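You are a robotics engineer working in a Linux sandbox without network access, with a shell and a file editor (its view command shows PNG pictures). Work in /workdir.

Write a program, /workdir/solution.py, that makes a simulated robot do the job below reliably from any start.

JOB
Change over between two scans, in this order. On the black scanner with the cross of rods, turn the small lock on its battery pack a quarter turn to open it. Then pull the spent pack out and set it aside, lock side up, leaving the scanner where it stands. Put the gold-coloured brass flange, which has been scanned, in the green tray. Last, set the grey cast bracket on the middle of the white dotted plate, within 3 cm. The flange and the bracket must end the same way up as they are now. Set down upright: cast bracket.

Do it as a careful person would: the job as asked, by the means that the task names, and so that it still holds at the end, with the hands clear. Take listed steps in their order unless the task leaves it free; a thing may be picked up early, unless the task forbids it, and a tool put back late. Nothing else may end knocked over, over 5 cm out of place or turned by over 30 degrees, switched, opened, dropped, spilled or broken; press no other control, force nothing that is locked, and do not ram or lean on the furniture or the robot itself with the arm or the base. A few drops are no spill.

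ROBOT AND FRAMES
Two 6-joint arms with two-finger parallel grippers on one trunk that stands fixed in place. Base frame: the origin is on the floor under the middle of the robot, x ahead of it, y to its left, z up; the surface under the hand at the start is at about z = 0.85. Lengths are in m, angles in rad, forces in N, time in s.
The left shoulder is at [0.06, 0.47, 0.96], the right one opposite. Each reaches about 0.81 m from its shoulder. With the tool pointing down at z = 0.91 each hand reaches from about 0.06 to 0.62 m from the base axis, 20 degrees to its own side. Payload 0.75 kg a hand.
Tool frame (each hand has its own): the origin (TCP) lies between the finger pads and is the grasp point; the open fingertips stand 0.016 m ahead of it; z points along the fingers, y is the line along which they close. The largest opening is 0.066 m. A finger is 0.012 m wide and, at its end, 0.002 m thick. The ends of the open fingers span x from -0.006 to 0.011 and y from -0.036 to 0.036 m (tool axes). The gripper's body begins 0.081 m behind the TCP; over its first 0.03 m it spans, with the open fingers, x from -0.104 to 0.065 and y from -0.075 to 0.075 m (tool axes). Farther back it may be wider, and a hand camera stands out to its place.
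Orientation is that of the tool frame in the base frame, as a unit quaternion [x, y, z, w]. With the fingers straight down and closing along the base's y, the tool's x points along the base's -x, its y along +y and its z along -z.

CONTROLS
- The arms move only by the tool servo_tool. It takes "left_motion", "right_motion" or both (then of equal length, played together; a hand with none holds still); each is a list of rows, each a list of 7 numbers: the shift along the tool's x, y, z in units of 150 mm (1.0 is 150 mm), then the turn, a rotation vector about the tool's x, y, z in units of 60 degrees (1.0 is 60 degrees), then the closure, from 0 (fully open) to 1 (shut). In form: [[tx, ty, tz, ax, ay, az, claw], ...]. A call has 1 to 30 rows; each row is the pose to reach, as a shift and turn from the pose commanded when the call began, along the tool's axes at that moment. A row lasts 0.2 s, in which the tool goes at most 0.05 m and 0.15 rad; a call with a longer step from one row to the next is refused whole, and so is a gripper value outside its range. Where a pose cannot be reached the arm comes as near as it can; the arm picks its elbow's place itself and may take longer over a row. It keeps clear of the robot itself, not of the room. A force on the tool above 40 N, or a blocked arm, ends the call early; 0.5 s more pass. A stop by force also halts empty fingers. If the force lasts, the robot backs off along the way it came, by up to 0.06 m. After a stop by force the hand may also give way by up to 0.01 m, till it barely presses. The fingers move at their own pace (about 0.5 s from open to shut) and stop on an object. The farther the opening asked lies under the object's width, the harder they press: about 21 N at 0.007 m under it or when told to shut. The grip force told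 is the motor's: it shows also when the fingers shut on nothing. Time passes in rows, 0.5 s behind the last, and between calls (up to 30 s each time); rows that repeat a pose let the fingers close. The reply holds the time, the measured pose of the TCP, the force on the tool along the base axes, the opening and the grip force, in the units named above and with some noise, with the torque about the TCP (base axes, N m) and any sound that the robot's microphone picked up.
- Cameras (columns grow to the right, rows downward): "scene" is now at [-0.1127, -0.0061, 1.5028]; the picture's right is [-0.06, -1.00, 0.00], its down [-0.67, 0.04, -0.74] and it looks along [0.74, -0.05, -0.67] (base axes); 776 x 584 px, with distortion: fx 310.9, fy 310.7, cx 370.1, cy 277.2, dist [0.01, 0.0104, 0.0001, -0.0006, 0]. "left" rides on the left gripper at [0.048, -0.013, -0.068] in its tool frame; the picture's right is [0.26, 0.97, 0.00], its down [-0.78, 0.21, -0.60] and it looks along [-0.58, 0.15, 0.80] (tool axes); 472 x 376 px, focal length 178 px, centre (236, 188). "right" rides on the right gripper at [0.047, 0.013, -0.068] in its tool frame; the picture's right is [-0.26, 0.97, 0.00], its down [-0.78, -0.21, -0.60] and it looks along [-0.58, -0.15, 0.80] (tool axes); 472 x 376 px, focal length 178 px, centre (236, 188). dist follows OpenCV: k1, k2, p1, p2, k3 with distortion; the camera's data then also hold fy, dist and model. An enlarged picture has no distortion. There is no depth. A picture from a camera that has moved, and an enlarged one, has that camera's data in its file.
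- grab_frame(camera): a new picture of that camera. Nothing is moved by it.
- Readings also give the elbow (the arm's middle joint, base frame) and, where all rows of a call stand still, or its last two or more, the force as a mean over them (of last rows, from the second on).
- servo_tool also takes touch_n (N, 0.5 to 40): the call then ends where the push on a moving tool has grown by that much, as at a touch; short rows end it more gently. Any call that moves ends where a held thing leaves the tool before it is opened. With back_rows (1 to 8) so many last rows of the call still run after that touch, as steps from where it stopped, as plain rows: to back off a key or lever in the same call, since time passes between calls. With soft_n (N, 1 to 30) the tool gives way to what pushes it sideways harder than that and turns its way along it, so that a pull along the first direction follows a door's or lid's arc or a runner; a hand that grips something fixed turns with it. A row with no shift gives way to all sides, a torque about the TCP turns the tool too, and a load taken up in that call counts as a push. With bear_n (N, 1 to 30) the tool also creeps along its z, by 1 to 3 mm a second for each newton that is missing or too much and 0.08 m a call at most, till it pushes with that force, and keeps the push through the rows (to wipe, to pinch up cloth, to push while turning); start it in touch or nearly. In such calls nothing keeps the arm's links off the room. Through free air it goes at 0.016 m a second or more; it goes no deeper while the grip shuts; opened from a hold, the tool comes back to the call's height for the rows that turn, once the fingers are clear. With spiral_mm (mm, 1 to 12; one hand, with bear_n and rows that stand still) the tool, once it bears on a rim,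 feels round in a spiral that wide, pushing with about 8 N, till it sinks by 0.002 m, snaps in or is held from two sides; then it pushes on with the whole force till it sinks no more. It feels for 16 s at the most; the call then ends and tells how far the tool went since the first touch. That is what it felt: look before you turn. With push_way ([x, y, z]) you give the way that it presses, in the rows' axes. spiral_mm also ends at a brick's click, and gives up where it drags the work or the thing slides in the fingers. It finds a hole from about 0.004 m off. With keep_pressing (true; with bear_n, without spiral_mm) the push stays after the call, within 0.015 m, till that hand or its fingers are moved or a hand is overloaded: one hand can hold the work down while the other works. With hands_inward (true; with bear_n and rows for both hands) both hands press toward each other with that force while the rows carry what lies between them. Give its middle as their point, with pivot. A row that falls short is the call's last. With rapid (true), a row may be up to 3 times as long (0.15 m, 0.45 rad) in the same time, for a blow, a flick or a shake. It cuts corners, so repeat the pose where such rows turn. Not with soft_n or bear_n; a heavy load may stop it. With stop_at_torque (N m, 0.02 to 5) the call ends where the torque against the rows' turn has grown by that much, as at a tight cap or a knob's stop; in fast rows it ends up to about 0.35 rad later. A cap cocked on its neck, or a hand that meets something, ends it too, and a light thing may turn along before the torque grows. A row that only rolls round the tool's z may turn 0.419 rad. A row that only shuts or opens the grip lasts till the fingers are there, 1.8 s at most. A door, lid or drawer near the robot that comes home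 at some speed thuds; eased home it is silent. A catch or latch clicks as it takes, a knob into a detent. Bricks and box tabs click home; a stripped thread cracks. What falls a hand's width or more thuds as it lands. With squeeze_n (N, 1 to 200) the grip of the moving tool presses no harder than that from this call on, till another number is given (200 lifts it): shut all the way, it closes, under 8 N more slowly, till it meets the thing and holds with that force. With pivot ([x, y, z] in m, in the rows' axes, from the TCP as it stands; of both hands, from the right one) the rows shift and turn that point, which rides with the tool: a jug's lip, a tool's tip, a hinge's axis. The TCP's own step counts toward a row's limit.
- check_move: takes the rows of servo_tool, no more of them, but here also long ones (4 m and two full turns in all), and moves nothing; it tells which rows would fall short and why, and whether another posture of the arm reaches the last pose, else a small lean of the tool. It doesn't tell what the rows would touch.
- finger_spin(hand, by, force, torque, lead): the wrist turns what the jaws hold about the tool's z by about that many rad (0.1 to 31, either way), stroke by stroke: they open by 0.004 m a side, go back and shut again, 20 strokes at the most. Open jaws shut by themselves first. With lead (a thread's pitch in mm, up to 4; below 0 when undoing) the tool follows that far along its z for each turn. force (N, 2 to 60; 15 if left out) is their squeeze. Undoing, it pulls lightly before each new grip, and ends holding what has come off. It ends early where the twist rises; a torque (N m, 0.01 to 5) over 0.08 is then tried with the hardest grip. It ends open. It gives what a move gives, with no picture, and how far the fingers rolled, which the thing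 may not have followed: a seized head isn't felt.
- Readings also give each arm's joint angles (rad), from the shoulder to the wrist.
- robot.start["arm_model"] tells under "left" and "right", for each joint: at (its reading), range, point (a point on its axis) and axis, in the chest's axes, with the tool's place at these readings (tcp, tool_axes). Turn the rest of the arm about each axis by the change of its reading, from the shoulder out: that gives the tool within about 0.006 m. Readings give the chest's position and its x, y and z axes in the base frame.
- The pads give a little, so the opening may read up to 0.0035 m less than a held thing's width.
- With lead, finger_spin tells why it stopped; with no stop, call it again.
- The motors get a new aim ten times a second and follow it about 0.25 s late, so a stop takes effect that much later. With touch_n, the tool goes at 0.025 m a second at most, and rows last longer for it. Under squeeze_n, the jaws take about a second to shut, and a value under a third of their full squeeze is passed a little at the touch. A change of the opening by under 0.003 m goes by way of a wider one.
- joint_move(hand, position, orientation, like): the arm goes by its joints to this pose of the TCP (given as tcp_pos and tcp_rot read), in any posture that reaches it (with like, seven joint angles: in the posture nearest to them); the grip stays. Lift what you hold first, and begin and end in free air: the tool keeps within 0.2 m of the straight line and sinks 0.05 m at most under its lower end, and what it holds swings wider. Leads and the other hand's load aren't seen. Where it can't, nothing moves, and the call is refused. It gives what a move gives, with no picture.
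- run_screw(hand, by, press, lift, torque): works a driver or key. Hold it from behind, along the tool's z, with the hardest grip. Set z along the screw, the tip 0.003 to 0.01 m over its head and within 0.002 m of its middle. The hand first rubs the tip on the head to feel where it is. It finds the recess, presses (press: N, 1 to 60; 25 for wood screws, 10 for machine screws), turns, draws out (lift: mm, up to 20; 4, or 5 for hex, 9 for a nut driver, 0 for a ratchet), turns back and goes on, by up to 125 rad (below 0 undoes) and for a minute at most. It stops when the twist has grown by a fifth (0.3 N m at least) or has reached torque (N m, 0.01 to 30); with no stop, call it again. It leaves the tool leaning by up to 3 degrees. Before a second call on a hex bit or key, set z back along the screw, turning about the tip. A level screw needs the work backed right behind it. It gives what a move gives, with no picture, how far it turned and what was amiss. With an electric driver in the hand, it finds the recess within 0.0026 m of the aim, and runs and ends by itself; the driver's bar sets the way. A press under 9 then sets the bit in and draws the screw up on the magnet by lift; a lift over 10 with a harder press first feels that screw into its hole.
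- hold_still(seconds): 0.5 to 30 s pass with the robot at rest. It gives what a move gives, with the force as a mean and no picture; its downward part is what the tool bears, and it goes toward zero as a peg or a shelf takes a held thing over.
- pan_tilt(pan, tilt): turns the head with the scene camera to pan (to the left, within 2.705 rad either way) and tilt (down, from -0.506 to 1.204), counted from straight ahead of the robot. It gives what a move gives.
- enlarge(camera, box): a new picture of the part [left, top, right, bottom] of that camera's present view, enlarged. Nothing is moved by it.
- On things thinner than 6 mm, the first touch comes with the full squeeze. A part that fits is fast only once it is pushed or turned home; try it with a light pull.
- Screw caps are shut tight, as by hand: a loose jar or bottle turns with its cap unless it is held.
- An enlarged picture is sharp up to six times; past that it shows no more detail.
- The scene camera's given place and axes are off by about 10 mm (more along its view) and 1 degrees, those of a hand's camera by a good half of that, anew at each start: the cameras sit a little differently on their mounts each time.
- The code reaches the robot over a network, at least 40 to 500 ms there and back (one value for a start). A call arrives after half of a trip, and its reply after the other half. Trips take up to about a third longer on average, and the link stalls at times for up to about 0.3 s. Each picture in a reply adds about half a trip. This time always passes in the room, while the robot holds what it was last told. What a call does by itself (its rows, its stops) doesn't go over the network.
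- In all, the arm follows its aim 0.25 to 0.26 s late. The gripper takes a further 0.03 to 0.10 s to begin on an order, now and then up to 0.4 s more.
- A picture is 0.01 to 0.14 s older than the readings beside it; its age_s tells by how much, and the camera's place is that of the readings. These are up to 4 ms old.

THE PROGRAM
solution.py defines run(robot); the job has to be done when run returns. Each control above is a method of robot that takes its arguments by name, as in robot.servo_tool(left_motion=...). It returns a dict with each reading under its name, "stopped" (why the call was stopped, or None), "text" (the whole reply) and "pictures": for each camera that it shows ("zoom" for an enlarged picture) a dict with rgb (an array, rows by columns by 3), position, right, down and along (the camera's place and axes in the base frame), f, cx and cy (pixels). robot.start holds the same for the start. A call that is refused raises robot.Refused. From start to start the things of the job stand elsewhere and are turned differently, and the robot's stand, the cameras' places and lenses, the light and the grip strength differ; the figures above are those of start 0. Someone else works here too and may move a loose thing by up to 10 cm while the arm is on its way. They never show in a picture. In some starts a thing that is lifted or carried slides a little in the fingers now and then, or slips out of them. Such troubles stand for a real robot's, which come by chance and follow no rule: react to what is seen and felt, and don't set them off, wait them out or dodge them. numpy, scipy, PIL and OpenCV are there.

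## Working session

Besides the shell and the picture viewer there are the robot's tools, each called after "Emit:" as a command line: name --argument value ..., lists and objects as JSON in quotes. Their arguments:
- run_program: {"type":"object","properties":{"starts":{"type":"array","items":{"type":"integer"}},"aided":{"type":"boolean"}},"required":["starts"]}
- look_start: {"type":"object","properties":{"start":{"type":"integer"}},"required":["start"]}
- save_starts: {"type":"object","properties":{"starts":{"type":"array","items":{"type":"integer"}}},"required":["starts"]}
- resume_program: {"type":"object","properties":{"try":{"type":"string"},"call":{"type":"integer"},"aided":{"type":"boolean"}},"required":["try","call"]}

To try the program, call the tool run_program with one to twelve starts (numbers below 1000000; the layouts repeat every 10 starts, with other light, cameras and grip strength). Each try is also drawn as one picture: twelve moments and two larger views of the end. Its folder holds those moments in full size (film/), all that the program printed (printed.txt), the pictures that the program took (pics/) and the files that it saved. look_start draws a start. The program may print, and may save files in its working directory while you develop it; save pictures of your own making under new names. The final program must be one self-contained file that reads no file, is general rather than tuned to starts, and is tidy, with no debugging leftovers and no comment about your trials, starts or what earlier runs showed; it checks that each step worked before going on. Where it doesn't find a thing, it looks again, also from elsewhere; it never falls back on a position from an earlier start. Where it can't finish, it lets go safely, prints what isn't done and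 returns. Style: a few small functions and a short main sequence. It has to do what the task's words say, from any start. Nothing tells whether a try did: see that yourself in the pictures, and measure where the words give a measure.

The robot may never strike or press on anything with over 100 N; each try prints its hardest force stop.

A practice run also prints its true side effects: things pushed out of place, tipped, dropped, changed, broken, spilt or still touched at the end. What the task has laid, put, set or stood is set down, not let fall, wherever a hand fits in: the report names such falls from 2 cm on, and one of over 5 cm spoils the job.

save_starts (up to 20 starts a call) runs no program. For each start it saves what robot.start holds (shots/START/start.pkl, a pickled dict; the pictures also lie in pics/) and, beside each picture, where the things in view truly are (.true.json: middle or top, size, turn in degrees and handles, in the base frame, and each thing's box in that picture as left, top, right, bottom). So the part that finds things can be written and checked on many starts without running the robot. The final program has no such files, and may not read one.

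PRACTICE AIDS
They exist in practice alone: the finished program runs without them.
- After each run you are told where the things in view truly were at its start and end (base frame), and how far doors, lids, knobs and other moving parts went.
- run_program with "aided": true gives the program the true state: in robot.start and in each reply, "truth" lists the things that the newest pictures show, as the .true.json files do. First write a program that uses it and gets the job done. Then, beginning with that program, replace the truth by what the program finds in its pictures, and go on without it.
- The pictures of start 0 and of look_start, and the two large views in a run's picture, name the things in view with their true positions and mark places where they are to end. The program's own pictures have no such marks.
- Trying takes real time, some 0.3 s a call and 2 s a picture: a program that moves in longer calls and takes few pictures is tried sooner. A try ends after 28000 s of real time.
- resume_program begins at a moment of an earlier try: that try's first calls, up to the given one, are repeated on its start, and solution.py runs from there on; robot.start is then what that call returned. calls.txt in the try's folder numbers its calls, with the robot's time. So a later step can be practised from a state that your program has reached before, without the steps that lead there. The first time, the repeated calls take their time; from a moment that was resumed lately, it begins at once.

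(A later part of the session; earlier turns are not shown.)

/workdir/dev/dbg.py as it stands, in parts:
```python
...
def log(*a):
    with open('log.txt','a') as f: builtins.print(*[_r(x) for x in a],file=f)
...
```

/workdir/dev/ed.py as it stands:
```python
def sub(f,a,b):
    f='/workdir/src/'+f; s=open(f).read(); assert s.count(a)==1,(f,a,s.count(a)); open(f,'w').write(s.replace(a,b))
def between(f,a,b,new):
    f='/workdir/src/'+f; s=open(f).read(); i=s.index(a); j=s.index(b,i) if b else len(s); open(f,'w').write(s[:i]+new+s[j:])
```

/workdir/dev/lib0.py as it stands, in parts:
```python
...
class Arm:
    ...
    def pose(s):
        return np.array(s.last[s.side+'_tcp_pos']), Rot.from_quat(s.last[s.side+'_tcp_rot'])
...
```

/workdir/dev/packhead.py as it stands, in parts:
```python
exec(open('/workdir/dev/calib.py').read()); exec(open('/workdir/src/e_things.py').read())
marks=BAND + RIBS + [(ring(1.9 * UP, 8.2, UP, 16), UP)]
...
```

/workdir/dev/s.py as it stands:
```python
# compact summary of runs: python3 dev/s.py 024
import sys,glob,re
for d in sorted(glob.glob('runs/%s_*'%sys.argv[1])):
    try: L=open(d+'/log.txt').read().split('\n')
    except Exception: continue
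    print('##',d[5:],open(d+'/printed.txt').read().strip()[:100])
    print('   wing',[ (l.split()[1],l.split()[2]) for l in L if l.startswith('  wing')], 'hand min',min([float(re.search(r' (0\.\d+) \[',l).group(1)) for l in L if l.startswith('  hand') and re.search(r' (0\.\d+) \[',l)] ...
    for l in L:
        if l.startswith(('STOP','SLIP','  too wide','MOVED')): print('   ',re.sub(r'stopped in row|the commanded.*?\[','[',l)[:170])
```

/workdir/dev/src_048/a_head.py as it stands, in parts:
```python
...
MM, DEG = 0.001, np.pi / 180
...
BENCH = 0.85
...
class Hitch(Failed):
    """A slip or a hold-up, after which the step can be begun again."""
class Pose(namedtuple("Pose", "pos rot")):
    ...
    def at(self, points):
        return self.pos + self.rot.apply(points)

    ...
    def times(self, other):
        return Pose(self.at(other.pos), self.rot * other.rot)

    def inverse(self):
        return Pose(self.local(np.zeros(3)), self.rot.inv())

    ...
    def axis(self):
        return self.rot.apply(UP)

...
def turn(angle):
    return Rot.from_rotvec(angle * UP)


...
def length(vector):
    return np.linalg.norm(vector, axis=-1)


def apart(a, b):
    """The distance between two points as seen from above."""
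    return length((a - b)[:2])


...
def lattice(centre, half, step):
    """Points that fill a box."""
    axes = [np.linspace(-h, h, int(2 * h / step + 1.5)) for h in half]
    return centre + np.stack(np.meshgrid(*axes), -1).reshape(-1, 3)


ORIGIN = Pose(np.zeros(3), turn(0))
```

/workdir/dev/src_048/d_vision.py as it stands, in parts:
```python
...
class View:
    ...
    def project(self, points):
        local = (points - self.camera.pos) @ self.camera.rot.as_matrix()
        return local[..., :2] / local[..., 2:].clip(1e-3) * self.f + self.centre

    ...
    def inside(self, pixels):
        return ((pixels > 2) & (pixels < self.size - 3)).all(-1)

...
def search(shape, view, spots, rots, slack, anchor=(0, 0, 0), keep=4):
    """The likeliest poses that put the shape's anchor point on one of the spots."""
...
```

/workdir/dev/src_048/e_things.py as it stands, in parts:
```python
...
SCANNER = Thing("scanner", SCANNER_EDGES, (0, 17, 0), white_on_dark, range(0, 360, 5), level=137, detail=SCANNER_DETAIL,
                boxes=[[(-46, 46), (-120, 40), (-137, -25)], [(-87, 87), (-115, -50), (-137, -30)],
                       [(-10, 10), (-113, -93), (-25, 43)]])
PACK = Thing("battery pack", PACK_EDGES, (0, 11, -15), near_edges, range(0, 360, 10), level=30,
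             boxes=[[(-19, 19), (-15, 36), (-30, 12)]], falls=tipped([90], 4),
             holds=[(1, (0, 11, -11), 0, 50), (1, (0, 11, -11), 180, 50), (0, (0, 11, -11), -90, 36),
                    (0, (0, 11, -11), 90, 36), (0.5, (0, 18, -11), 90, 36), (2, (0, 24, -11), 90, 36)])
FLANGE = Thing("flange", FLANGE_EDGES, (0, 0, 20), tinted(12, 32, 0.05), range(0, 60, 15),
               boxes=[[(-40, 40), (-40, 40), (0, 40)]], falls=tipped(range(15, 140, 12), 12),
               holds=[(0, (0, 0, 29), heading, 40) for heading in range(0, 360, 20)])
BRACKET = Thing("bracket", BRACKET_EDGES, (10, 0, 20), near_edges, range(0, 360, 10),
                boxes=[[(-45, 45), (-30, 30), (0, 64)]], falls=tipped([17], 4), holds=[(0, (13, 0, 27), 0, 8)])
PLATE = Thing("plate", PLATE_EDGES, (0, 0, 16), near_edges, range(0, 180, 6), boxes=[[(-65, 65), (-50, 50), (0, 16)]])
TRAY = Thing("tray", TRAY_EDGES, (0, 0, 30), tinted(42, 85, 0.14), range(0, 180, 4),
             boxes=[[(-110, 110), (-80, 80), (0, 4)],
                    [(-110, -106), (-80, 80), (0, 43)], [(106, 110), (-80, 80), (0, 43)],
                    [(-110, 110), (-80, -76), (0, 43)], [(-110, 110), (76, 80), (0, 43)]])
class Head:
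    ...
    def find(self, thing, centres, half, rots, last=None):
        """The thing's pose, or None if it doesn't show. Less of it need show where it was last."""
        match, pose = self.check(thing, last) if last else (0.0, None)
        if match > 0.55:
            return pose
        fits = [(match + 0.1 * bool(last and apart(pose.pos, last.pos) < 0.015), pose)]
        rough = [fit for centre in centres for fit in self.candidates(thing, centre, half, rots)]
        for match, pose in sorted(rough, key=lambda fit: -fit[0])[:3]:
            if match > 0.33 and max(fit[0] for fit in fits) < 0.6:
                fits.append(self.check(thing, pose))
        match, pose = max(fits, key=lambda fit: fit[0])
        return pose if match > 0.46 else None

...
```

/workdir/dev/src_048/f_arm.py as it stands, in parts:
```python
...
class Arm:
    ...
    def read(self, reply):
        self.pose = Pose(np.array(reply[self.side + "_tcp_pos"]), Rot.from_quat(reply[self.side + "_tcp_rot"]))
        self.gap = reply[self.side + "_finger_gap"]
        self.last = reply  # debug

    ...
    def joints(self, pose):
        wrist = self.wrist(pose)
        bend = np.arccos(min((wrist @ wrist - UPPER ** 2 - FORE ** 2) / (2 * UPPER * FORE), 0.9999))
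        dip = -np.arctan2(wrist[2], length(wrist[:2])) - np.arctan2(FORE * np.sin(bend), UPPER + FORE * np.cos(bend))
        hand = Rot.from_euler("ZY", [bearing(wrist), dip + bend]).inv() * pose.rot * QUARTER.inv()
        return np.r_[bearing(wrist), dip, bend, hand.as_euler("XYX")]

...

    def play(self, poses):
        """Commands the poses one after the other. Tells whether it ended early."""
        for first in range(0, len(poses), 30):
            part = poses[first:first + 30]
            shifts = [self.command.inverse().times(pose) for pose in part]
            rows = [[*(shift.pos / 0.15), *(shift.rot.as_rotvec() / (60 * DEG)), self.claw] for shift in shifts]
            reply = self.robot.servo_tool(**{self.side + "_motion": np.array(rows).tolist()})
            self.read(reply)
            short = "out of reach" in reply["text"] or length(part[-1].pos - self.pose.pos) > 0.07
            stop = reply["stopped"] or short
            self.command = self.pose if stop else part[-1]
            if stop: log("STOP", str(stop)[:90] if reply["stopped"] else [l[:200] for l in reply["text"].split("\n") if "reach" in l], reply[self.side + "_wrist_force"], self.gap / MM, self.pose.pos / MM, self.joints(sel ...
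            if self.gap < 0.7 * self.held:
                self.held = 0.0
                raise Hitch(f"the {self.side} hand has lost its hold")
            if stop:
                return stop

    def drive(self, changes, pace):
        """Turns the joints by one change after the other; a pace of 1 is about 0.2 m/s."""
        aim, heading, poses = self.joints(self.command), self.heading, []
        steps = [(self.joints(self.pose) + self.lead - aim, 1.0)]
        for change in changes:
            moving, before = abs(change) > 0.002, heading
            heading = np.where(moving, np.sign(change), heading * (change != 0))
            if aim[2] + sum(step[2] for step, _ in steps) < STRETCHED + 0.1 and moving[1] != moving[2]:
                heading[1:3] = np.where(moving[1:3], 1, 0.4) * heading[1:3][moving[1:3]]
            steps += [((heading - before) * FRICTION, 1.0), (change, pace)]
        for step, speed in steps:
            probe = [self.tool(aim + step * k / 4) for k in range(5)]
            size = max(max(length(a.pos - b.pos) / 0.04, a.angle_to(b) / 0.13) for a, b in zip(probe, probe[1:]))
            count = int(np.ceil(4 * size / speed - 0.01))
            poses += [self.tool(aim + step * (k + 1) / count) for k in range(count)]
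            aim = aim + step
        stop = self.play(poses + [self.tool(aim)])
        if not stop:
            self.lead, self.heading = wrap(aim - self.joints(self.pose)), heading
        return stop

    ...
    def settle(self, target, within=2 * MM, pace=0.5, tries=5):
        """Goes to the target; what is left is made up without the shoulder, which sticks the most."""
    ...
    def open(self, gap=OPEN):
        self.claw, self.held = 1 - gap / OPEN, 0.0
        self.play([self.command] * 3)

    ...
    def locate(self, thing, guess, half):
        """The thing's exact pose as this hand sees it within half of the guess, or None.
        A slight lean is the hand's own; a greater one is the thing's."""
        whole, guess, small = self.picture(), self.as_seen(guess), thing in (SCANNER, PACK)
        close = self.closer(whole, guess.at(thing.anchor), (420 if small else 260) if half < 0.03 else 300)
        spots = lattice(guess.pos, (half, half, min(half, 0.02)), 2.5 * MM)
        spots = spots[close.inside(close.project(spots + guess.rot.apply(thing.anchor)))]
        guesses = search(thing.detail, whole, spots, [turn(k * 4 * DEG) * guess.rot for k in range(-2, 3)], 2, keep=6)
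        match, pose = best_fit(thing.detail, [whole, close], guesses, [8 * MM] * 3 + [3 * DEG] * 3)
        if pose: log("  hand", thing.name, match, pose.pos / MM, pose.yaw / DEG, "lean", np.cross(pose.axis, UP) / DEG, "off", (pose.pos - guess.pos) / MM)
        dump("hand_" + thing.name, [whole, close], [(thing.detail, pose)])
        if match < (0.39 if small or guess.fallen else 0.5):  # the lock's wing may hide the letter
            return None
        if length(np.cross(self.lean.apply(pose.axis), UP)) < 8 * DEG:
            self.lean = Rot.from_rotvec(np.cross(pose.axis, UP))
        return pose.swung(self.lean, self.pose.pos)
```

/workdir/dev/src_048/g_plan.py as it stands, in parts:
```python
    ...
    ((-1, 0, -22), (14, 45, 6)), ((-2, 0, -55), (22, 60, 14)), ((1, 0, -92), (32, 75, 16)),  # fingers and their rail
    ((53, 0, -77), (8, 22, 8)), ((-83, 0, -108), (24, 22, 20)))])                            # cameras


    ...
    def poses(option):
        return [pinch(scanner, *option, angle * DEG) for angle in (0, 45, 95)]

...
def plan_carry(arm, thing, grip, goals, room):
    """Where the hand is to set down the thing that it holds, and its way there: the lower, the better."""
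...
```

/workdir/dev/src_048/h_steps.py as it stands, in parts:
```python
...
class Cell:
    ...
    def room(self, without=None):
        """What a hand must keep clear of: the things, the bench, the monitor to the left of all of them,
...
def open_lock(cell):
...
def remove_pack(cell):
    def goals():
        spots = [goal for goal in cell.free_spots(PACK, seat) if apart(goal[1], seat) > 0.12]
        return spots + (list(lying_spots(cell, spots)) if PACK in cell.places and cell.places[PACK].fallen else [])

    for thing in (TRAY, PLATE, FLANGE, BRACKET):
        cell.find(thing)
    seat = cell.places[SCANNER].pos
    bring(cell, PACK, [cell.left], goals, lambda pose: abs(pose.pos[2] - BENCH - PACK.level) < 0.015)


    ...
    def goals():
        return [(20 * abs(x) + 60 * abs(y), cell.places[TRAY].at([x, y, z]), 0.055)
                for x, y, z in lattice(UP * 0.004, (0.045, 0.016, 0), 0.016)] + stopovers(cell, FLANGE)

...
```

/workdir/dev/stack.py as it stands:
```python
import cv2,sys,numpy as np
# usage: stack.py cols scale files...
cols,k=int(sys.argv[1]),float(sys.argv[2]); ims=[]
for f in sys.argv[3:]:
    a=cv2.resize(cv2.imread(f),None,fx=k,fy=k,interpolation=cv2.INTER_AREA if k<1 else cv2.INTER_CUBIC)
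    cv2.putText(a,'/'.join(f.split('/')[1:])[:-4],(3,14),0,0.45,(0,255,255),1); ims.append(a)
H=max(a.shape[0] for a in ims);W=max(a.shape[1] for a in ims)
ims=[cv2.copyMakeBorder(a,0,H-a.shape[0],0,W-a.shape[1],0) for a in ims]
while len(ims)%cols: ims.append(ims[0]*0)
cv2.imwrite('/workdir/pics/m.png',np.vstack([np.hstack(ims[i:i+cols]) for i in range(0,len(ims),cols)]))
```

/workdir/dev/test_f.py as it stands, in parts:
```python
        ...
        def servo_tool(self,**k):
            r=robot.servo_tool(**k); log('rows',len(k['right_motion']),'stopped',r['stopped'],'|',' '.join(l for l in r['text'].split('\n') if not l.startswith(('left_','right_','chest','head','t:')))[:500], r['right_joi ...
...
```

```bash
cd /workdir && python3 - <<'E'
exec(open('dev/ed.py').read())
sub('f_arm.py','''        self.gap = reply[self.side + "_finger_gap"]
''','''        self.gap, self.squeeze = reply[self.side + "_finger_gap"], reply[self.side + "_gripper_force"]
''')
between('f_arm.py','    def play(self, poses):','    def drive(','''    def servo(self, shifts):
        rows = [[*(shift.pos / 0.15), *(shift.rot.as_rotvec() / (60 * DEG)), self.claw] for shift in shifts]
        reply = self.robot.servo_tool(**{self.side + "_motion": np.array(rows).tolist()})
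        self.read(reply)
        return reply

    def check_hold(self):
        """Slack fingers are given time to close, which shows whether the load is still between them."""
        if self.held and self.squeeze < 8:
            log("SLACK", self.gap / MM, self.squeeze)
            self.servo([ORIGIN] * 5)
        if self.gap < 0.7 * self.held:
            self.held = 0.0
            raise Hitch(f"the {self.side} hand has lost its hold")

    def play(self, poses):
        """Commands the poses one after the other. Tells whether it ended early."""
        for first in range(0, len(poses), 30):
            part = poses[first:first + 30]
            reply = self.servo([self.command.inverse().times(pose) for pose in part])
            short = "out of reach" in reply["text"] or length(part[-1].pos - self.pose.pos) > 0.07
            stop = reply["stopped"] or short
            self.command = self.pose if stop else part[-1]
            if stop: log("STOP", str(stop)[:90] if reply["stopped"] else [l[:200] for l in reply["text"].split("\\n") if "reach" in l], reply[self.side + "_wrist_force"], self.gap / MM, self.pose.pos / MM, self.joints(self.pose)[2])
            self.check_hold()
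            if stop:
                return stop

''')
sub('e_things.py','''        """The thing's pose, or None if it doesn't show. Less of it need show where it was last."""''',
'''        """The thing's pose, or None if it doesn't show.
        Less of it need show where it was last, but for the pack: its empty seat looks a little like it."""''')
sub('e_things.py','''0.1 * bool(last and apart(pose.pos, last.pos) < 0.015)''','''0.1 * bool(last and thing is not PACK and apart(pose.pos, last.pos) < 0.015)''')
sub('h_steps.py','''    for thing in (TRAY, PLATE, FLANGE, BRACKET):
        cell.find(thing)
''','''    pack = PACK in cell.places and cell.find(PACK)
    if pack and pack.axis[2] > 0.99 and pack.pos[2] > BENCH + 0.1:  # it has slipped back into the scanner
        cell.places[SCANNER] = cell.places.pop(PACK)
        open_lock(cell)
    for thing in (TRAY, PLATE, FLANGE, BRACKET):
        cell.find(thing)
''')
E
grep -n "commanded pose" -r runs/04*/log.txt | head -3 | cut -c1-200
```

```text
runs/044_start140/log.txt:92:STOP stopped in row 20 (right hand): the held thing left the tool; the commanded pose is now th [4.3, 5.1, 1.1] 0.0 [470.2  13.6 973.4] 1.27
runs/044_start149/log.txt:96:STOP stopped in row 4 (right hand): the held thing left the tool; the commanded pose is now the [7.6, 6.5, 2.7] 0.0 [534.9 -94.2 964.7] 1.21
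runs/046_start169/log.txt:132:STOP stopped in row 1 (right hand): the held thing left the tool; the commanded pose is now the [-0.1, -3.0, 1.2] 65.9 [ 138.6  352.6 1129.2] 1.73
```

```bash
cd /workdir && python3 - <<'E'
exec(open('dev/ed.py').read())
between('f_arm.py','    def servo(self, shifts):','    def drive(','''    def servo(self, poses):
        """Commands the poses in one call. Tells whether it ended early."""
        shifts = [self.command.inverse().times(pose) for pose in poses]
        rows = [[*(shift.pos / 0.15), *(shift.rot.as_rotvec() / (60 * DEG)), self.claw] for shift in shifts]
        reply = self.robot.servo_tool(**{self.side + "_motion": np.array(rows).tolist()})
        self.read(reply)
        stop = reply["stopped"] or "out of reach" in reply["text"] or length(poses[-1].pos - self.pose.pos) > 0.07
        self.command = self.pose if stop else poses[-1]
        if stop: log("STOP", str(stop)[:90] if reply["stopped"] else [l[:200] for l in reply["text"].split("\\n") if "reach" in l], reply[self.side + "_wrist_force"], self.gap / MM, self.pose.pos / MM, self.joints(self.pose)[2])
        return stop

    def play(self, poses):
        """Commands any number of poses, minding the load: fingers that go slack get time to close on what is left."""
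        for first in range(0, len(poses), 30):
            stop = self.servo(poses[first:first + 30])
            if self.held and self.squeeze < 8:
                log("SLIP slack", self.gap / MM, self.squeeze)
                stop = self.servo([self.command] * 5) or stop
            if self.gap < 0.7 * self.held:
                self.held = 0.0
                raise Hitch(f"the {self.side} hand has lost its hold")
            if stop:
                return stop

''')
E
cat > dev/test_seat.py <<'E'

# dev only: on odd layouts, lets the pack fall back into its seat once, right after the lift
_carry, _dropped = carry, set()
def carry(cell, arm, thing, grip, goals, onto):
    if thing is PACK and not _dropped and abs(cell.places[SCANNER].pos[1] - 0.343) + abs(cell.places[TRAY].pos[0] - .418) > 0.04:
        _dropped.add(thing)
        put, way = plan_carry(arm, thing, grip, goals(), cell.room(thing))
        arm.settle(way[0], within=6 * MM, tries=1)
        log("SLIP test", thing.name, arm.pose.pos / MM)
        arm.open()
        raise Hitch("test drop")
    return _carry(cell, arm, thing, grip, goals, onto)
E
dev/mk.sh dev/test_seat.py
```

```text
(no output)
```

Emit:
run_program --starts '[332,340,341,347,346,344]'

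```text
start 332: the program ran to its end; ended at 470 s after 236 calls; force stops 0; side effects: none; picture: runs/053_start332/film.png
truly, at the start (base frame, m): scanner battery lock middle [0.614, 0.343, 0.992], turned to 0.0 degrees (shut 0.0, open 90.0); laser scanner middle [0.653, 0.334, 0.939], turned 78.0 degrees; brass flange middle [0.54, -0.19, 0.886], turned 0.0 degrees; pass tray top [0.418, 0.056, 0.854], turned 5.0 degrees; cast bracket middle [0.365, -0.224, 0.882], turned 61.0 degrees; calibration plate middle [0.54, -0.19, 0.858], turned 0.0 degrees; upright monitor middle [0.54, 0.561, 1.185], turned 0.0 degrees; parts tray middle [0.418, 0.056, 0.872], turned 5.0 degrees
truly, at the end (base frame, m): scanner battery lock middle [0.589, 0.23, 0.885], turned to 89.7 degrees (shut 0.0, open 90.0); laser scanner middle [0.652, 0.338, 0.939], turned 82.0 degrees; brass flange middle [0.391, 0.062, 0.874], turned 14.0 degrees; pass tray top [0.418, 0.056, 0.854], turned 5.0 degrees; cast bracket middle [0.546, -0.191, 0.898], turned 32.0 degrees; calibration plate middle [0.54, -0.19, 0.858], turned 0.0 degrees
truly, parts that move: scanner battery lock turns from 0 (shut) to 90 (open) degrees: 0 at the start, 0 to 89.9 on the way, 89.7 at the end; scan button slides from 0 (shut) to 3 (open) mm: -0 at the start, -0 to -0 on the way, -0 at the end; clear button slides from 0 (shut) to 3 (open) mm: -0 at the start, -0 to -0 on the way, -0 at the end; cell top drawer slides from 0 (shut) to 400 (open) mm: 0 at the start, 0 to 0 on the way, 0 at the end
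The change-over is done.

start 340: the simulator could not run this start; take another

start 341: the program ran to its end; ended at 491 s after 247 calls; force stops 0; side effects: none; picture: runs/053_start341/film.png
truly, at the start (base frame, m): scanner battery lock middle [0.604, 0.372, 0.992], turned to 0.0 degrees (shut 0.0, open 90.0); laser scanner middle [0.6, 0.332, 0.939], turned -6.0 degrees; brass flange middle [0.54, -0.09, 0.886], turned 0.0 degrees; pass tray top [0.383, 0.128, 0.854], turned 9.0 degrees; cast bracket middle [0.33, -0.141, 0.882], turned -63.0 degrees; calibration plate middle [0.54, -0.09, 0.858], turned 0.0 degrees; upright monitor middle [0.54, 0.661, 1.185], turned 0.0 degrees; scan button middle [0.622, -0.6, 0.904], slid to -0.0 (shut 0.0, open 0.003); clear button middle [0.622, -0.645, 0.904], slid to -0.0 (shut 0.0, open 0.003)
truly, at the end (base frame, m): scanner battery lock middle [0.446, 0.386, 0.885], turned to 90.0 degrees (shut 0.0, open 90.0); laser scanner middle [0.601, 0.332, 0.939], turned -4.0 degrees; brass flange middle [0.352, 0.115, 0.874], turned 22.0 degrees; pass tray top [0.383, 0.128, 0.854], turned 9.0 degrees; cast bracket middle [0.547, -0.086, 0.898], turned 37.0 degrees; calibration plate middle [0.54, -0.09, 0.858], turned 0.0 degrees; battery pack middle [0.435, 0.387, 0.865], turned 87.0 degrees; parts tray middle [0.383, 0.128, 0.872], turned 9.0 degrees
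truly, parts that move: scanner battery lock turns from 0 (shut) to 90 (open) degrees: 0 at the start, 0 to 90 on the way, 90 at the end; scan button slides from 0 (shut) to 3 (open) mm: -0 at the start, -0 to -0 on the way, -0 at the end; clear button slides from 0 (shut) to 3 (open) mm: -0 at the start, -0 to -0 on the way, -0 at the end; mode dial turns from -55 (shut) to 55 (open) degrees: -55 at the start, -55 to -55 on the way, -55 at the end; print button slides from 0 (shut) to 3 (open) mm: -0 at the start, -0 to -0 on the way, -0 at the end; light button slides from 0 (shut) to 3 (open) mm: -0 at the start, -0 to -0 on the way, -0 at the end; cell top drawer slides from 0 (shut) to 400 (open) mm: 0 at the start, 0 to 0 on the way, 0 at the end
The change-over is done.

start 347: the program ran to its end; ended at 413 s after 218 calls; force stops 0; side effects: none; picture: runs/053_start347/film.png
truly, at the start (base frame, m): scanner battery lock middle [0.712, 0.226, 0.992], turned to 0.0 degrees (shut 0.0, open 90.0); laser scanner middle [0.752, 0.229, 0.939], turned 95.0 degrees; brass flange middle [0.54, -0.29, 0.886], turned 0.0 degrees; pass tray top [0.525, -0.045, 0.854], turned -34.0 degrees; cast bracket middle [0.339, -0.253, 0.882], turned 84.0 degrees; calibration plate middle [0.54, -0.29, 0.858], turned 0.0 degrees; upright monitor middle [0.54, 0.461, 1.185], turned 0.0 degrees; parts tray middle [0.525, -0.045, 0.872], turned -34.0 degrees
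truly, at the end (base frame, m): scanner battery lock middle [0.607, 0.163, 0.885], turned to 90.0 degrees (shut 0.0, open 90.0); laser scanner middle [0.749, 0.228, 0.939], turned 97.0 degrees; brass flange middle [0.512, -0.054, 0.874], turned 23.0 degrees; pass tray top [0.525, -0.045, 0.854], turned -34.0 degrees; cast bracket middle [0.545, -0.286, 0.898], turned 19.0 degrees; calibration plate middle [0.54, -0.29, 0.858], turned 0.0 degrees; upright monitor middle [0.54, 0.461, 1.185], turned 0.0 degrees
truly, parts that move: scanner battery lock turns from 0 (shut) to 90 (open) degrees: 0 at the start, 0 to 90 on the way, 90 at the end
The change-over is done.

start 346: the program ran to its end; ended at 456 s after 244 calls; force stops 0; side effects: none; picture: runs/053_start346/film.png
truly, at the start (base frame, m): scanner battery lock middle [0.669, 0.354, 0.992], turned to 0.0 degrees (shut 0.0, open 90.0); laser scanner middle [0.709, 0.354, 0.939], turned 90.0 degrees; brass flange middle [0.59, -0.14, 0.886], turned 0.0 degrees; pass tray top [0.622, 0.075, 0.854], turned 143.0 degrees; cast bracket middle [0.448, -0.246, 0.882], turned 148.0 degrees; calibration plate middle [0.59, -0.14, 0.858], turned 0.0 degrees; upright monitor middle [0.59, 0.611, 1.185], turned 0.0 degrees
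truly, at the end (base frame, m): scanner battery lock middle [0.582, 0.264, 0.885], turned to 90.0 degrees (shut 0.0, open 90.0); laser scanner middle [0.707, 0.354, 0.939], turned 88.0 degrees; brass flange middle [0.593, 0.088, 0.874], turned 7.0 degrees; cast bracket middle [0.592, -0.129, 0.898], turned 37.0 degrees; calibration plate middle [0.59, -0.14, 0.858], turned 0.0 degrees
truly, parts that move: scanner battery lock turns from 0 (shut) to 90 (open) degrees: 0 at the start, 0 to 90 on the way, 90 at the end; scan button slides from 0 (shut) to 3 (open) mm: -0 at the start, -0 to -0 on the way, -0 at the end; clear button slides from 0 (shut) to 3 (open) mm: -0 at the start, -0 to -0 on the way, -0 at the end; cell top drawer slides from 0 (shut) to 400 (open) mm: 0 at the start, 0 to 0 on the way, 0 at the end
The change-over is done.

start 344: the program ran to its end; ended at 339 s after 198 calls; force stops 0; side effects: none; picture: runs/053_start344/film.png
truly, at the start (base frame, m): scanner battery lock middle [0.589, 0.229, 0.992], turned to 0.0 degrees (shut 0.0, open 90.0); laser scanner middle [0.611, 0.196, 0.939], turned 33.0 degrees; brass flange middle [0.54, -0.19, 0.886], turned 0.0 degrees; pass tray top [0.366, -0.058, 0.854], turned -97.0 degrees; cast bracket middle [0.356, -0.239, 0.882], turned -91.0 degrees; calibration plate middle [0.54, -0.19, 0.858], turned 0.0 degrees; parts tray middle [0.366, -0.058, 0.872], turned -97.0 degrees; upright monitor middle [0.54, 0.561, 1.185], turned 0.0 degrees
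truly, at the end (base frame, m): scanner battery lock middle [0.487, 0.172, 0.885], turned to 90.0 degrees (shut 0.0, open 90.0); laser scanner middle [0.611, 0.197, 0.939], turned 35.0 degrees; brass flange middle [0.37, -0.058, 0.874], turned 35.0 degrees; pass tray top [0.366, -0.058, 0.854], turned -97.0 degrees; cast bracket middle [0.544, -0.183, 0.898], turned 27.0 degrees; calibration plate middle [0.54, -0.19, 0.858], turned 0.0 degrees; upright monitor middle [0.54, 0.561, 1.185], turned 0.0 degrees
truly, parts that move: scanner battery lock turns from 0 (shut) to 90 (open) degrees: 0 at the start, 0 to 90 on the way, 90 at the end; scan button slides from 0 (shut) to 3 (open) mm: -0 at the start, -0 to -0 on the way, -0 at the end; clear button slides from 0 (shut) to 3 (open) mm: -0 at the start, -0 to -0 on the way, -0 at the end; cell top drawer slides from 0 (shut) to 400 (open) mm: 0 at the start, 0 to 0 on the way, 0 at the end
The change-over is done.
```

```bash
cd /workdir; python3 dev/s.py 053 | cut -c1-200; grep -v "^    ->" runs/053_start332/log.txt | sed -n '/===== setting the pack/,/===== putting/p' | grep -v "settle\|lowered\|head tray\|head plate\|head flange\|head bracket" | cut -c1-170
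```

```text
## 053_start332 The change-over is done.
   wing [('0.44', '0.6'), ('0.57', '90.22')] hand min 0.3 takes ['batt', 'batt', 'flan', 'brac']
    STOP [ 15 (left hand): the held thing left the tool; [-7.0, 3.6, -3.5] 0.0 [ 510.1  275.2 1002.7] 1.26
    SLIPPED or held up the left hand has lost its hold
    STOP [ 30 (left hand): the arm was blocked; [-21.4, -9.4, -12.5] 66.0 [ 461.2  377.1 1072.5] 0.93
    STOP [ 30 (left hand): the arm was blocked; [-14.0, -12.6, -11.6] 66.0 [ 466.3  380.9 1074.5] 0.91
    STOP [ 13 (left hand): the arm was blocked (forearm on something outside); the com [-12.5, -11.1, -5.7] 66.0 [455.8 372.1 987.3] 1.14
    STOP [ 3 (left hand): the arm was blocked (forearm on something outside); the comm [-7.8, -2.3, -4.3] 66.0 [451.1 374.1 959.6] 1.19
    STOP [ 30 (left hand): the arm was blocked; [-14.9, -5.6, -9.4] 66.0 [ 461.4  367.5 1069.2] 0.93
    STOP [ 11 (left hand): the arm was blocked (forearm on something outside); the com [-18.1, -15.7, -14.6] 66.0 [ 462.5  372.1 1027.5] 1.03
    STOP [ 14 (left hand): the arm was blocked; [-18.1, -4.8, -6.0] 66.0 [455.9 373.2 992.8] 1.13
    STOP [ 5 (left hand): the arm was blocked (forearm on something outside); the comm [-9.7, -1.7, -4.6] 66.0 [455.2 373.1 979.6] 1.16
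    STOP [ 30 (left hand): the arm was blocked; [-18.7, -8.8, -10.2] 66.0 [ 461.4  372.1 1056.9] 0.98
    STOP [ 13 (left hand): the arm was blocked; [-12.7, -9.3, -4.3] 66.0 [453.2 377.4 972.4] 1.19
    STOP [ 3 (left hand): the arm was blocked; [-1.9, -1.0, -2.6] 66.0 [448.6 374.9 957.9] 1.21
    STOP [ 4 (left hand): the arm was blocked (forearm on something outside); the comm [-5.6, -0.6, -2.1] 66.0 [445.4 374.2 948.1] 1.22
## 053_start341 The change-over is done.
   wing [('0.58', '-0.04'), ('0.69', '89.87'), ('0.61', '90.37')] hand min 0.61 takes ['batt', 'batt', 'batt', 'flan', 'brac', 'brac']
    SLIP test battery pack [ 607.8  381.3 1006.6]
    SLIPPED or held up test drop
    STOP [ 19 (left hand): the held thing left the tool; [-10.8, 2.4, -4.5] 0.0 [ 482.7  380.3 1001.7] 1.48
    SLIPPED or held up the left hand has lost its hold
## 053_start344 The change-over is done.
   wing [('0.56', '-0.14'), ('0.55', '90.63'), ('0.55', '89.91')] hand min 0.61 takes ['batt', 'batt', 'flan', 'brac']
    SLIP test battery pack [ 582.1  236.8 1005.4]
    SLIPPED or held up test drop
## 053_start346 The change-over is done.
   wing [('0.57', '0.13'), ('0.58', '90.41'), ('0.54', '89.3')] hand min 0.55 takes ['batt', 'batt', 'flan', 'flan', 'flan', 'brac']
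    SLIP test battery pack [ 656.9  358.5 1009.3]
    SLIPPED or held up test drop
## 053_start347 The change-over is done.
   wing [('0.63', '2.01'), ('0.73', '89.69'), ('0.57', '89.34')] hand min 0.6 takes ['batt', 'batt', 'flan', 'brac']
    SLIP test battery pack [ 692.6  224.7 1008.8]
    SLIPPED or held up test drop
===== setting the pack aside 82.2 34.3
  head scanner 0.82 [611.8 341.3 987.4] 82.13 tilt 0.05
plan grip battery pack 12.92 ['left', 18.0, -7.87, 36.0, 34.38, 538.65]
  head scanner 0.81 [611.7 341.2 987.4] 82.13 tilt 0.06
  hand scanner 0.61 [615.4 343.  986.5] 82.23 lean [ 0.5 -0.1  0. ] off [ 3.3  0.9 -0.3]
  head mount [-0.2 -0.9 -0.1]
plan grip battery pack 2.93 ['left', 18.0, -7.77, 36.0, 34.38, 540.9]
  hand scanner 0.63 [615.7 343.4 986.2] 82.35 lean [ 0.4 -0.2  0. ] off [ 0.2  0.  -0.3]
   gripped t 157.0 pos [603.9 345.3 982.3] F [-0.1, -0.6, 6.6] gap 35.2 31.3
   lifted t 159.1 pos [602.6 346.5 992.9] F [-9.9, 1.7, -9.1] gap 35.2 32.5
carry battery pack 2.7 [520. 270. 880.] rise 125.84 clear 29.84
STOP stopped in row 15 (left hand): the held thing left the tool; the commanded pose is now the [-7.0, 3.6, -3.5] 0.0 [ 510.1  275.2 1002.7] 1.26
SLIPPED or held up the left hand has lost its hold
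  head battery pack 0.21 [615.3 344.9 986.8] 81.83 tilt 2.92
  head battery pack 0.25 [535.8 331.3 982.5] -60.12 tilt 7.55
  head battery pack 0.62 [423.6 345.5 861. ] 144.5 tilt 88.06
  head battery pack 0.7 [422.9 344.6 883.4] -36.06 tilt 87.94
  head battery pack 0.37 [ 580.9 -156.7  879. ] -90.47 tilt 94.7
  head battery pack 0.64 [422.4 344.4 883.9] -35.57 tilt 87.93
  head battery pack 0.25 [420.2 333.1 891.2] 127.3 tilt 11.29
  head battery pack 0.29 [419.4 333.8 892.1] 131.94 tilt 7.91
  head battery pack 0.26 [401.8 317.  892.7] -55.06 tilt 16.04
plan grip battery pack 22.75 ['left', 51.93, -125.45, 36.0, 5.1, 453.03]
STOP stopped in row 30 (left hand): the arm was blocked; the commanded pose is now the measured [-21.4, -9.4, -12.5] 66.0 [ 461.2  377.1 1072.5] 0.93
  head battery pack 0.66 [422.  344.  884.4] -35.92 tilt 87.85
  hand battery pack 0.49 [420.1 340.6 888.3] -37.58 lean [ 45.4 -34.9   0. ] off [-1.5 -3.   3.4]
plan grip battery pack 11.63 ['left', 54.3, -127.74, 36.0, 7.0, 458.67]
  hand battery pack 0.31 [421.3 342.7 888.5] -31.62 lean [ 48.8 -30.    0. ] off [1.  1.8 0.7]
  head battery pack 0.71 [421.3 343.4 885.6] -36.47 tilt 87.72
plan grip battery pack 22.73 ['left', 51.72, -126.39, 36.0, 5.11, 453.91]
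STOP stopped in row 30 (left hand): the arm was blocked; the commanded pose is now the measured [-14.0, -12.6, -11.6] 66.0 [ 466.3  380.9 1074.5] 0.91
STOP stopped in row 13 (left hand): the arm was blocked (forearm on something outside); the com [-12.5, -11.1, -5.7] 66.0 [455.8 372.1 987.3] 1.14
  head battery pack 0.71 [421.9 343.8 884.7] -36.39 tilt 87.77
  hand battery pack 0.48 [419.7 340.9 888. ] -37.4 lean [ 45.5 -34.8   0. ] off [-1.8 -2.3  3. ]
plan grip battery pack 11.87 ['left', 54.13, -127.55, 36.0, 6.56, 457.67]
STOP stopped in row 3 (left hand): the arm was blocked (forearm on something outside); the comm [-7.8, -2.3, -4.3] 66.0 [451.1 374.1 959.6] 1.19
  hand battery pack 0.39 [422.5 342.6 888.9] -38.67 lean [ 44.7 -35.8   0. ] off [2.6 1.3 1.2]
  head battery pack 0.71 [421.1 343.3 885.7] -36.52 tilt 87.69
plan grip battery pack 22.75 ['left', 51.69, -126.43, 36.0, 5.09, 453.85]
STOP stopped in row 30 (left hand): the arm was blocked; the commanded pose is now the measured [-14.9, -5.6, -9.4] 66.0 [ 461.4  367.5 1069.2] 0.93
STOP stopped in row 11 (left hand): the arm was blocked (forearm on something outside); the com [-18.1, -15.7, -14.6] 66.0 [ 462.5  372.1 1027.5] 1.03
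STOP stopped in row 14 (left hand): the arm was blocked; the commanded pose is now the measured [-18.1, -4.8, -6.0] 66.0 [455.9 373.2 992.8] 1.13
STOP stopped in row 5 (left hand): the arm was blocked (forearm on something outside); the comm [-9.7, -1.7, -4.6] 66.0 [455.2 373.1 979.6] 1.16
  head battery pack 0.72 [421.7 343.6 885. ] -36.88 tilt 87.72
  hand battery pack 0.48 [420.2 340.9 888.4] -37.73 lean [ 45.3 -35.1   0. ] off [-1.2 -2.1  3.1]
plan grip battery pack 11.45 ['left', 54.26, -127.92, 36.0, 7.32, 459.08]
  hand battery pack 0.3 [421.5 336.  882.7] -46.59 lean [ 39.4 -41.6   0. ] off [ 1.2 -5.2 -5.4]
  head battery pack 0.68 [421.7 343.9 884.8] -35.8 tilt 87.8
plan grip battery pack 22.94 ['left', 51.8, -125.65, 36.0, 4.79, 452.74]
STOP stopped in row 30 (left hand): the arm was blocked; the commanded pose is now the measured [-18.7, -8.8, -10.2] 66.0 [ 461.4  372.1 1056.9] 0.98
STOP stopped in row 13 (left hand): the arm was blocked; the commanded pose is now the measured [-12.7, -9.3, -4.3] 66.0 [453.2 377.4 972.4] 1.19
  head battery pack 0.71 [422.2 344.1 884.2] -36.18 tilt 87.84
  hand battery pack 0.47 [420.2 341.3 887.9] -37.62 lean [ 45.4 -35.    0. ] off [-1.7 -2.2  3.4]
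plan grip battery pack 11.65 ['left', 54.24, -127.86, 36.0, 6.95, 458.87]
STOP stopped in row 3 (left hand): the arm was blocked; the commanded pose is now the measured  [-1.9, -1.0, -2.6] 66.0 [448.6 374.9 957.9] 1.21
STOP stopped in row 4 (left hand): the arm was blocked (forearm on something outside); the comm [-5.6, -0.6, -2.1] 66.0 [445.4 374.2 948.1] 1.22
  hand battery pack 0.4 [422.4 343.2 889.3] -36.84 lean [ 45.8 -34.3   0. ] off [2.  1.5 1.7]
   gripped t 343.4 pos [420.7 338.3 884.4] F [-1.7, 1.4, 4.9] gap 35.2 32.0
   lifted t 345.2 pos [417.6 338.3 899.5] F [-0.2, -1.4, -10.7] gap 35.2 32.4
carry battery pack 4.13 [560. 230. 880.] rise 54.27 clear 20.72
  carried [2.3 0.9 5.2]
   opened t 363.6 pos [568.3 228.  873.9] F [-2.1, 0.2, -0.8] gap 66.0 0.1
  hand battery pack 0.47 [567.  228.  877.5] -76.01 lean [ 0.6  0.5 -0. ] off [ 7.2 -1.7 -2.3]
===== putting the flange in the tray 373.0 172.3
```

```bash
cd /workdir && grep -c "blocked" runs/*/log.txt | grep -v ":0"; ls runs/053_start332 | grep "hand_battery"; python3 dev/stack.py 2 0.75 $(ls runs/053_start332/*hand_battery* | head -4); cat dev/t2.py
```

```text
runs/017_start55/log.txt:1
runs/053_start332/log.txt:12
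d33_hand_battery_pack.jpg
d34_hand_battery_pack.jpg
d37_hand_battery_pack.jpg
d38_hand_battery_pack.jpg
d41_hand_battery_pack.jpg
d42_hand_battery_pack.jpg
d45_hand_battery_pack.jpg
d46_hand_battery_pack.jpg
d47_hand_battery_pack.jpg
exec(open('dev/off.py').read())
import sys
def log(*a): pass
Q=lambda arm,p:'(%4.0f %3.0f)'%tuple(arm.joints(p)[3:5]/DEG)
for n in map(int,sys.argv[1]):
    c=mkcell(n); seat=c.places[SCANNER].pos
    g=[x for x in c.free_spots(PACK, seat) if length((x[1]-seat)[:2])>0.12]
    def sim(thing,arms,pose,g):
        arm,grip,w=plan_grip(arms,thing,pose,g,c.room(thing)); room=c.room(thing); take=pose.times(grip)
        arm.pose=arm.within_reach(take.shifted(UP*0.018))
        put,way=plan_carry(arm,thing,grip,g,room)
        c.places[thing]=put.times(grip.inverse())
        print(n,thing.name[:4],arm.side[0],'tilt %2.0f'%(np.arccos(-grip.axis[2])/DEG),'take',Q(arm,take),'way min %3.0f'%(min(arm.joints(p)[4] for p in way)/DEG),'put',Q(arm,put),(c.places[thing].pos[:2]/MM).round(),'clear %.0f %.0f'%(clearance(take.at(HAND_POINTS),room)/MM,clearance(put.at(HAND_POINTS),room)/MM),'d %.0f'%(max(length(arm.wrist(p)) for p in way)/MM),flush=True)
    sim(PACK,[c.left],c.places[SCANNER],g)
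    for _ in range(2):
        g=[(20 * abs(x) + 60 * abs(y), c.places[TRAY].at([x, y, z]), 0.055) for x, y, z in lattice(UP * 0.004, (0.045, 0.016, 0), 0.016)] + stopovers(c, FLANGE)
        sim(FLANGE,[c.right,c.left],c.places[FLANGE],g)
        if (abs(c.places[TRAY].local(c.places[FLANGE].pos)) < (0.08, 0.05, 0.025)).all(): break
    sim(BRACKET,[c.right],c.places[BRACKET],[(0, c.places[PLATE].at(PLATE.anchor), 0.025)] + stopovers(c, BRACKET))
```

View /workdir/pics/m.png

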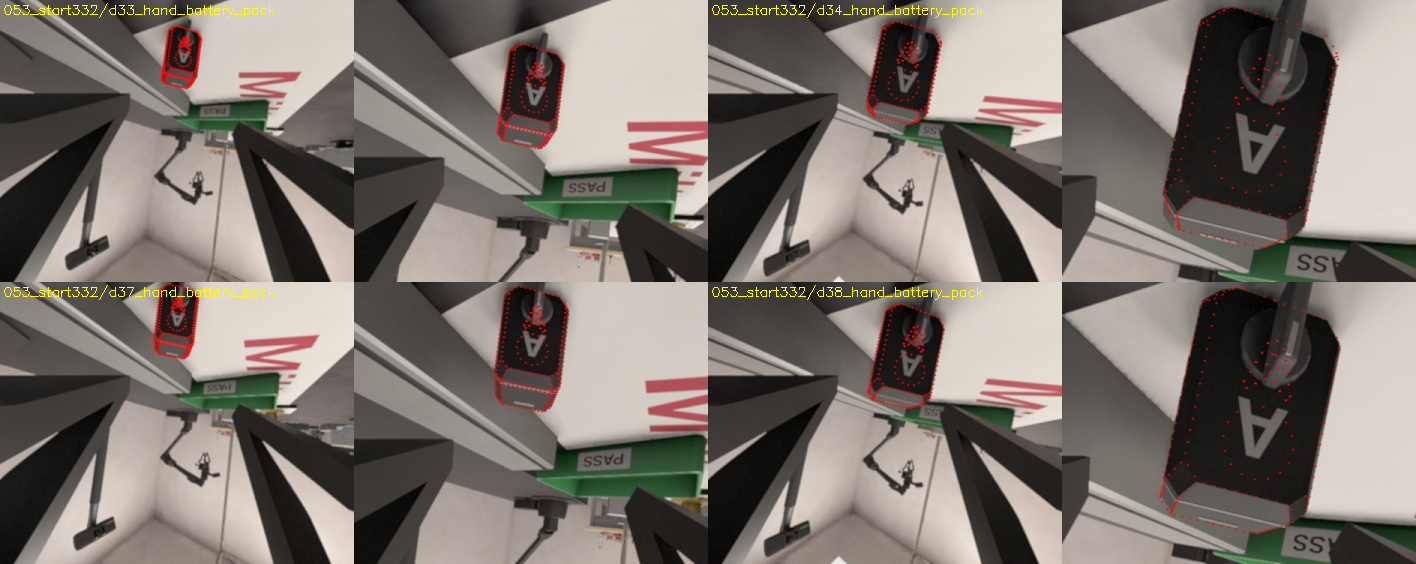

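View /workdir/runs/053_start332/film.png

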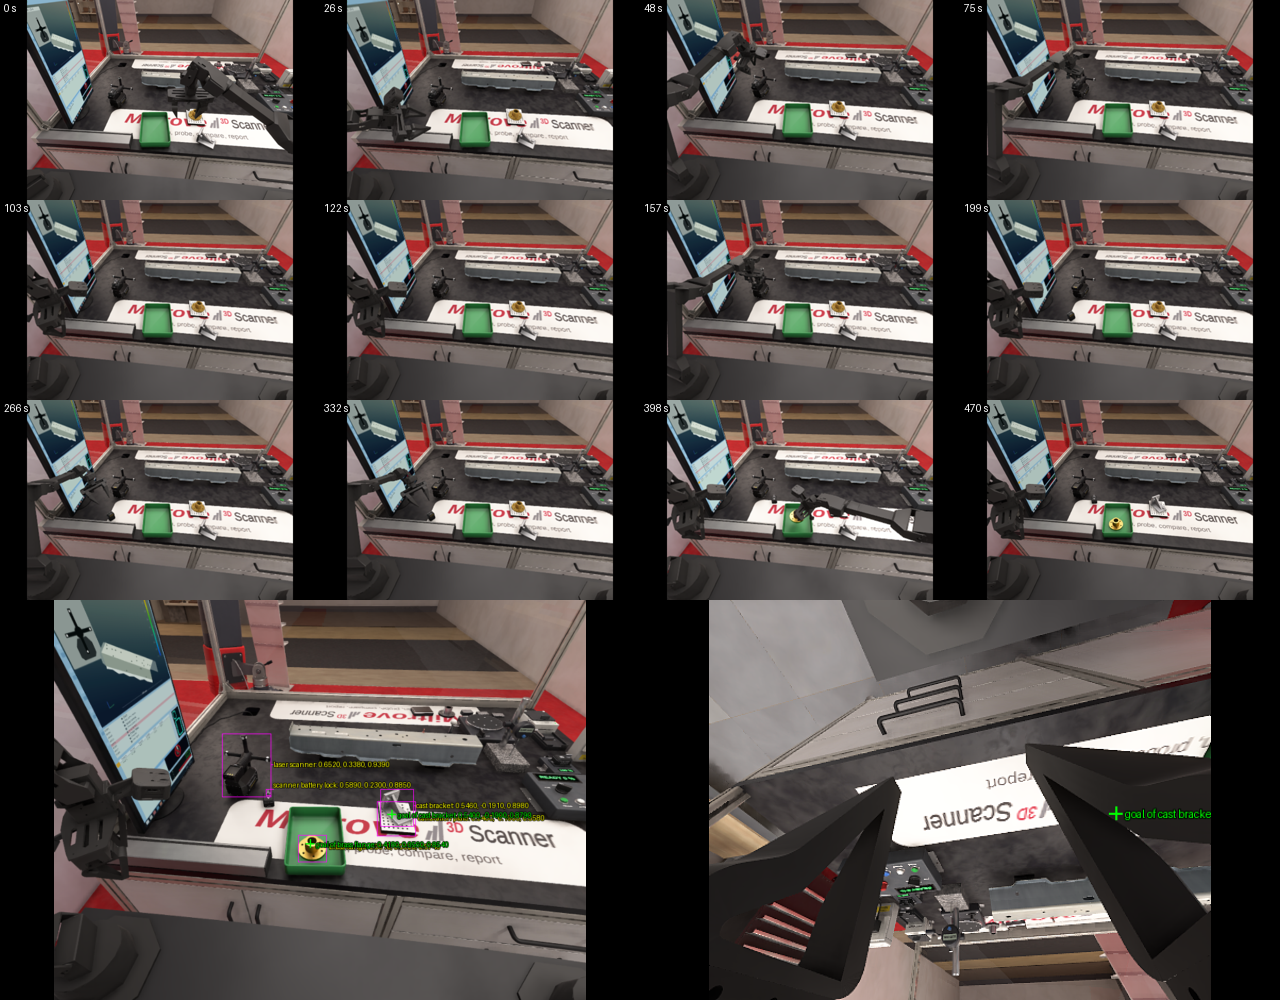

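```bash
cd /workdir && (python3 dev/t2.py 01234 > /tmp/a0.txt & python3 dev/t2.py 56789 > /tmp/b0.txt; wait) && python3 - <<'E'
exec(open('dev/ed.py').read())
sub('g_plan.py','''    ((53, 0, -77), (8, 22, 8)), ((-83, 0, -108), (24, 22, 20)))])                            # cameras
''','''    ((53, 0, -77), (8, 22, 8)), ((-83, 0, -108), (24, 22, 20)),                              # cameras
    ((0, 0, -200), (25, 25, 7)))])                                                           # wrist
''')
sub('f_arm.py','''        spots = lattice(guess.pos, (half, half, min(half, 0.02)), 2.5 * MM)
        spots = spots[close.inside(close.project(spots + guess.rot.apply(thing.anchor)))]
        guesses = search(thing.detail, whole, spots, [turn(k * 4 * DEG) * guess.rot for k in range(-2, 3)], 2, keep=6)
''','''        spots = lattice(guess.at(thing.anchor), (half, half, min(half, 0.02)), 2.5 * MM)
        ends = (0, np.pi) if thing is PACK and half > 0.03 else (0,)  # from afar, the pack's ends look alike
        rots = [turn(k * 4 * DEG) * guess.rot * turn(end) for k in range(-2, 3) for end in ends]
        guesses = search(thing.detail, whole, spots[close.inside(close.project(spots))], rots, 2, thing.anchor, keep=6)
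''')
E
(python3 dev/t2.py 01234 > /tmp/a1.txt & python3 dev/t2.py 56789 > /tmp/b1.txt; wait); diff <(cat /tmp/a0.txt /tmp/b0.txt) <(cat /tmp/a1.txt /tmp/b1.txt); cat /tmp/a1.txt /tmp/b1.txt
```

```text
0 batt l tilt 39 take (  12  56) way min  60 put (  53  37) [500. 290.] clear 12 27 d 592
0 flan r tilt 51 take (  64  25) way min  28 put (  51  26) [421.  92.] clear 36 12 d 532
0 brac r tilt 27 take (  16  86) way min  50 put (  -0  50) [540. -90.] clear 44 44 d 550
1 batt l tilt 15 take (   1  73) way min  66 put (  -1  41) [480. 370.] clear 35 26 d 557
1 flan r tilt 39 take (   3  27) way min  34 put (   0  30) [356. 108.] clear 42 13 d 539
1 brac r tilt 27 take ( -23  80) way min  50 put (  -0  50) [540. -90.] clear 44 44 d 550
2 batt l tilt 18 take (   0  68) way min  64 put (   0  40) [500. 290.] clear 34 34 d 551
2 flan r tilt 36 take (  16  26) way min  33 put (  -0  31) [388.  53.] clear 42 18 d 520
2 brac r tilt 18 take (  12  39) way min  46 put (  -0  56) [ 540. -190.] clear 47 47 d 528
3 batt l tilt 12 take (  -6  77) way min  68 put (   0  43) [460. 370.] clear 36 25 d 554
3 flan r tilt 48 take (  53  26) way min  25 put (  -0  19) [459.  79.] clear 33 7 d 539
3 brac r tilt 27 take ( -23  83) way min  51 put (  -0  50) [540. -90.] clear 44 44 d 550
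4 batt l tilt 21 take ( -13  72) way min  64 put (  12  42) [480. 170.] clear 30 21 d 566
4 flan r tilt 24 take (   7  45) way min  48 put (   0  38) [366. -58.] clear 47 28 d 505
4 brac r tilt 18 take ( -13  73) way min  62 put (  -0  56) [ 540. -190.] clear 40 47 d 538
5 batt l tilt 33 take (  25  66) way min  47 put ( -30  29) [500. 170.] clear 29 25 d 571
5 flan r tilt 24 take (   7  45) way min  51 put (  -0  43) [371.  -9.] clear 47 28 d 505
5 brac r tilt 18 take (  22  55) way min  54 put (  -0  56) [ 540. -190.] clear 47 47 d 528
6 batt l tilt 30 take (   8  56) way min  52 put (  -0  29) [580. 270.] clear 30 35 d 557
6 flan r tilt 42 take (  17  25) way min  24 put ( -37  29) [440.  10.] clear 30 40 d 500
6 flan l tilt 42 take (  42  29) way min  31 put (   0  24) [586. 102.] clear 40 19 d 523
6 brac r tilt 30 take (  24  87) way min  47 put (  -0  46) [ 590. -140.] clear 43 43 d 551
7 batt l tilt 48 take (  32  49) way min  44 put (  46  27) [640. 130.] clear 23 25 d 582
7 flan r tilt 36 take (  33  28) way min  33 put (  -0  30) [516. -58.] clear 43 20 d 516
7 brac r tilt 18 take (  21  44) way min  48 put (   0  50) [ 540. -290.] clear 47 47 d 487
8 batt l tilt 12 take (  -7  77) way min  70 put (   0  45) [460. 290.] clear 36 24 d 550
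8 flan r tilt 42 take (  48  34) way min  32 put (   0  27) [544. -23.] clear 40 15 d 539
8 brac r tilt 18 take ( -11  35) way min  43 put (  -0  56) [ 540. -190.] clear 47 47 d 528
9 batt l tilt 21 take (   3  67) way min  66 put (  22  45) [500. 330.] clear 33 22 d 560
9 flan r tilt 45 take ( -41  26) way min  25 put (  36  32) [391. 102.] clear 19 7 d 542
9 brac r tilt 27 take ( -30  41) way min  45 put (  -0  50) [540. -90.] clear 44 44 d 550
```

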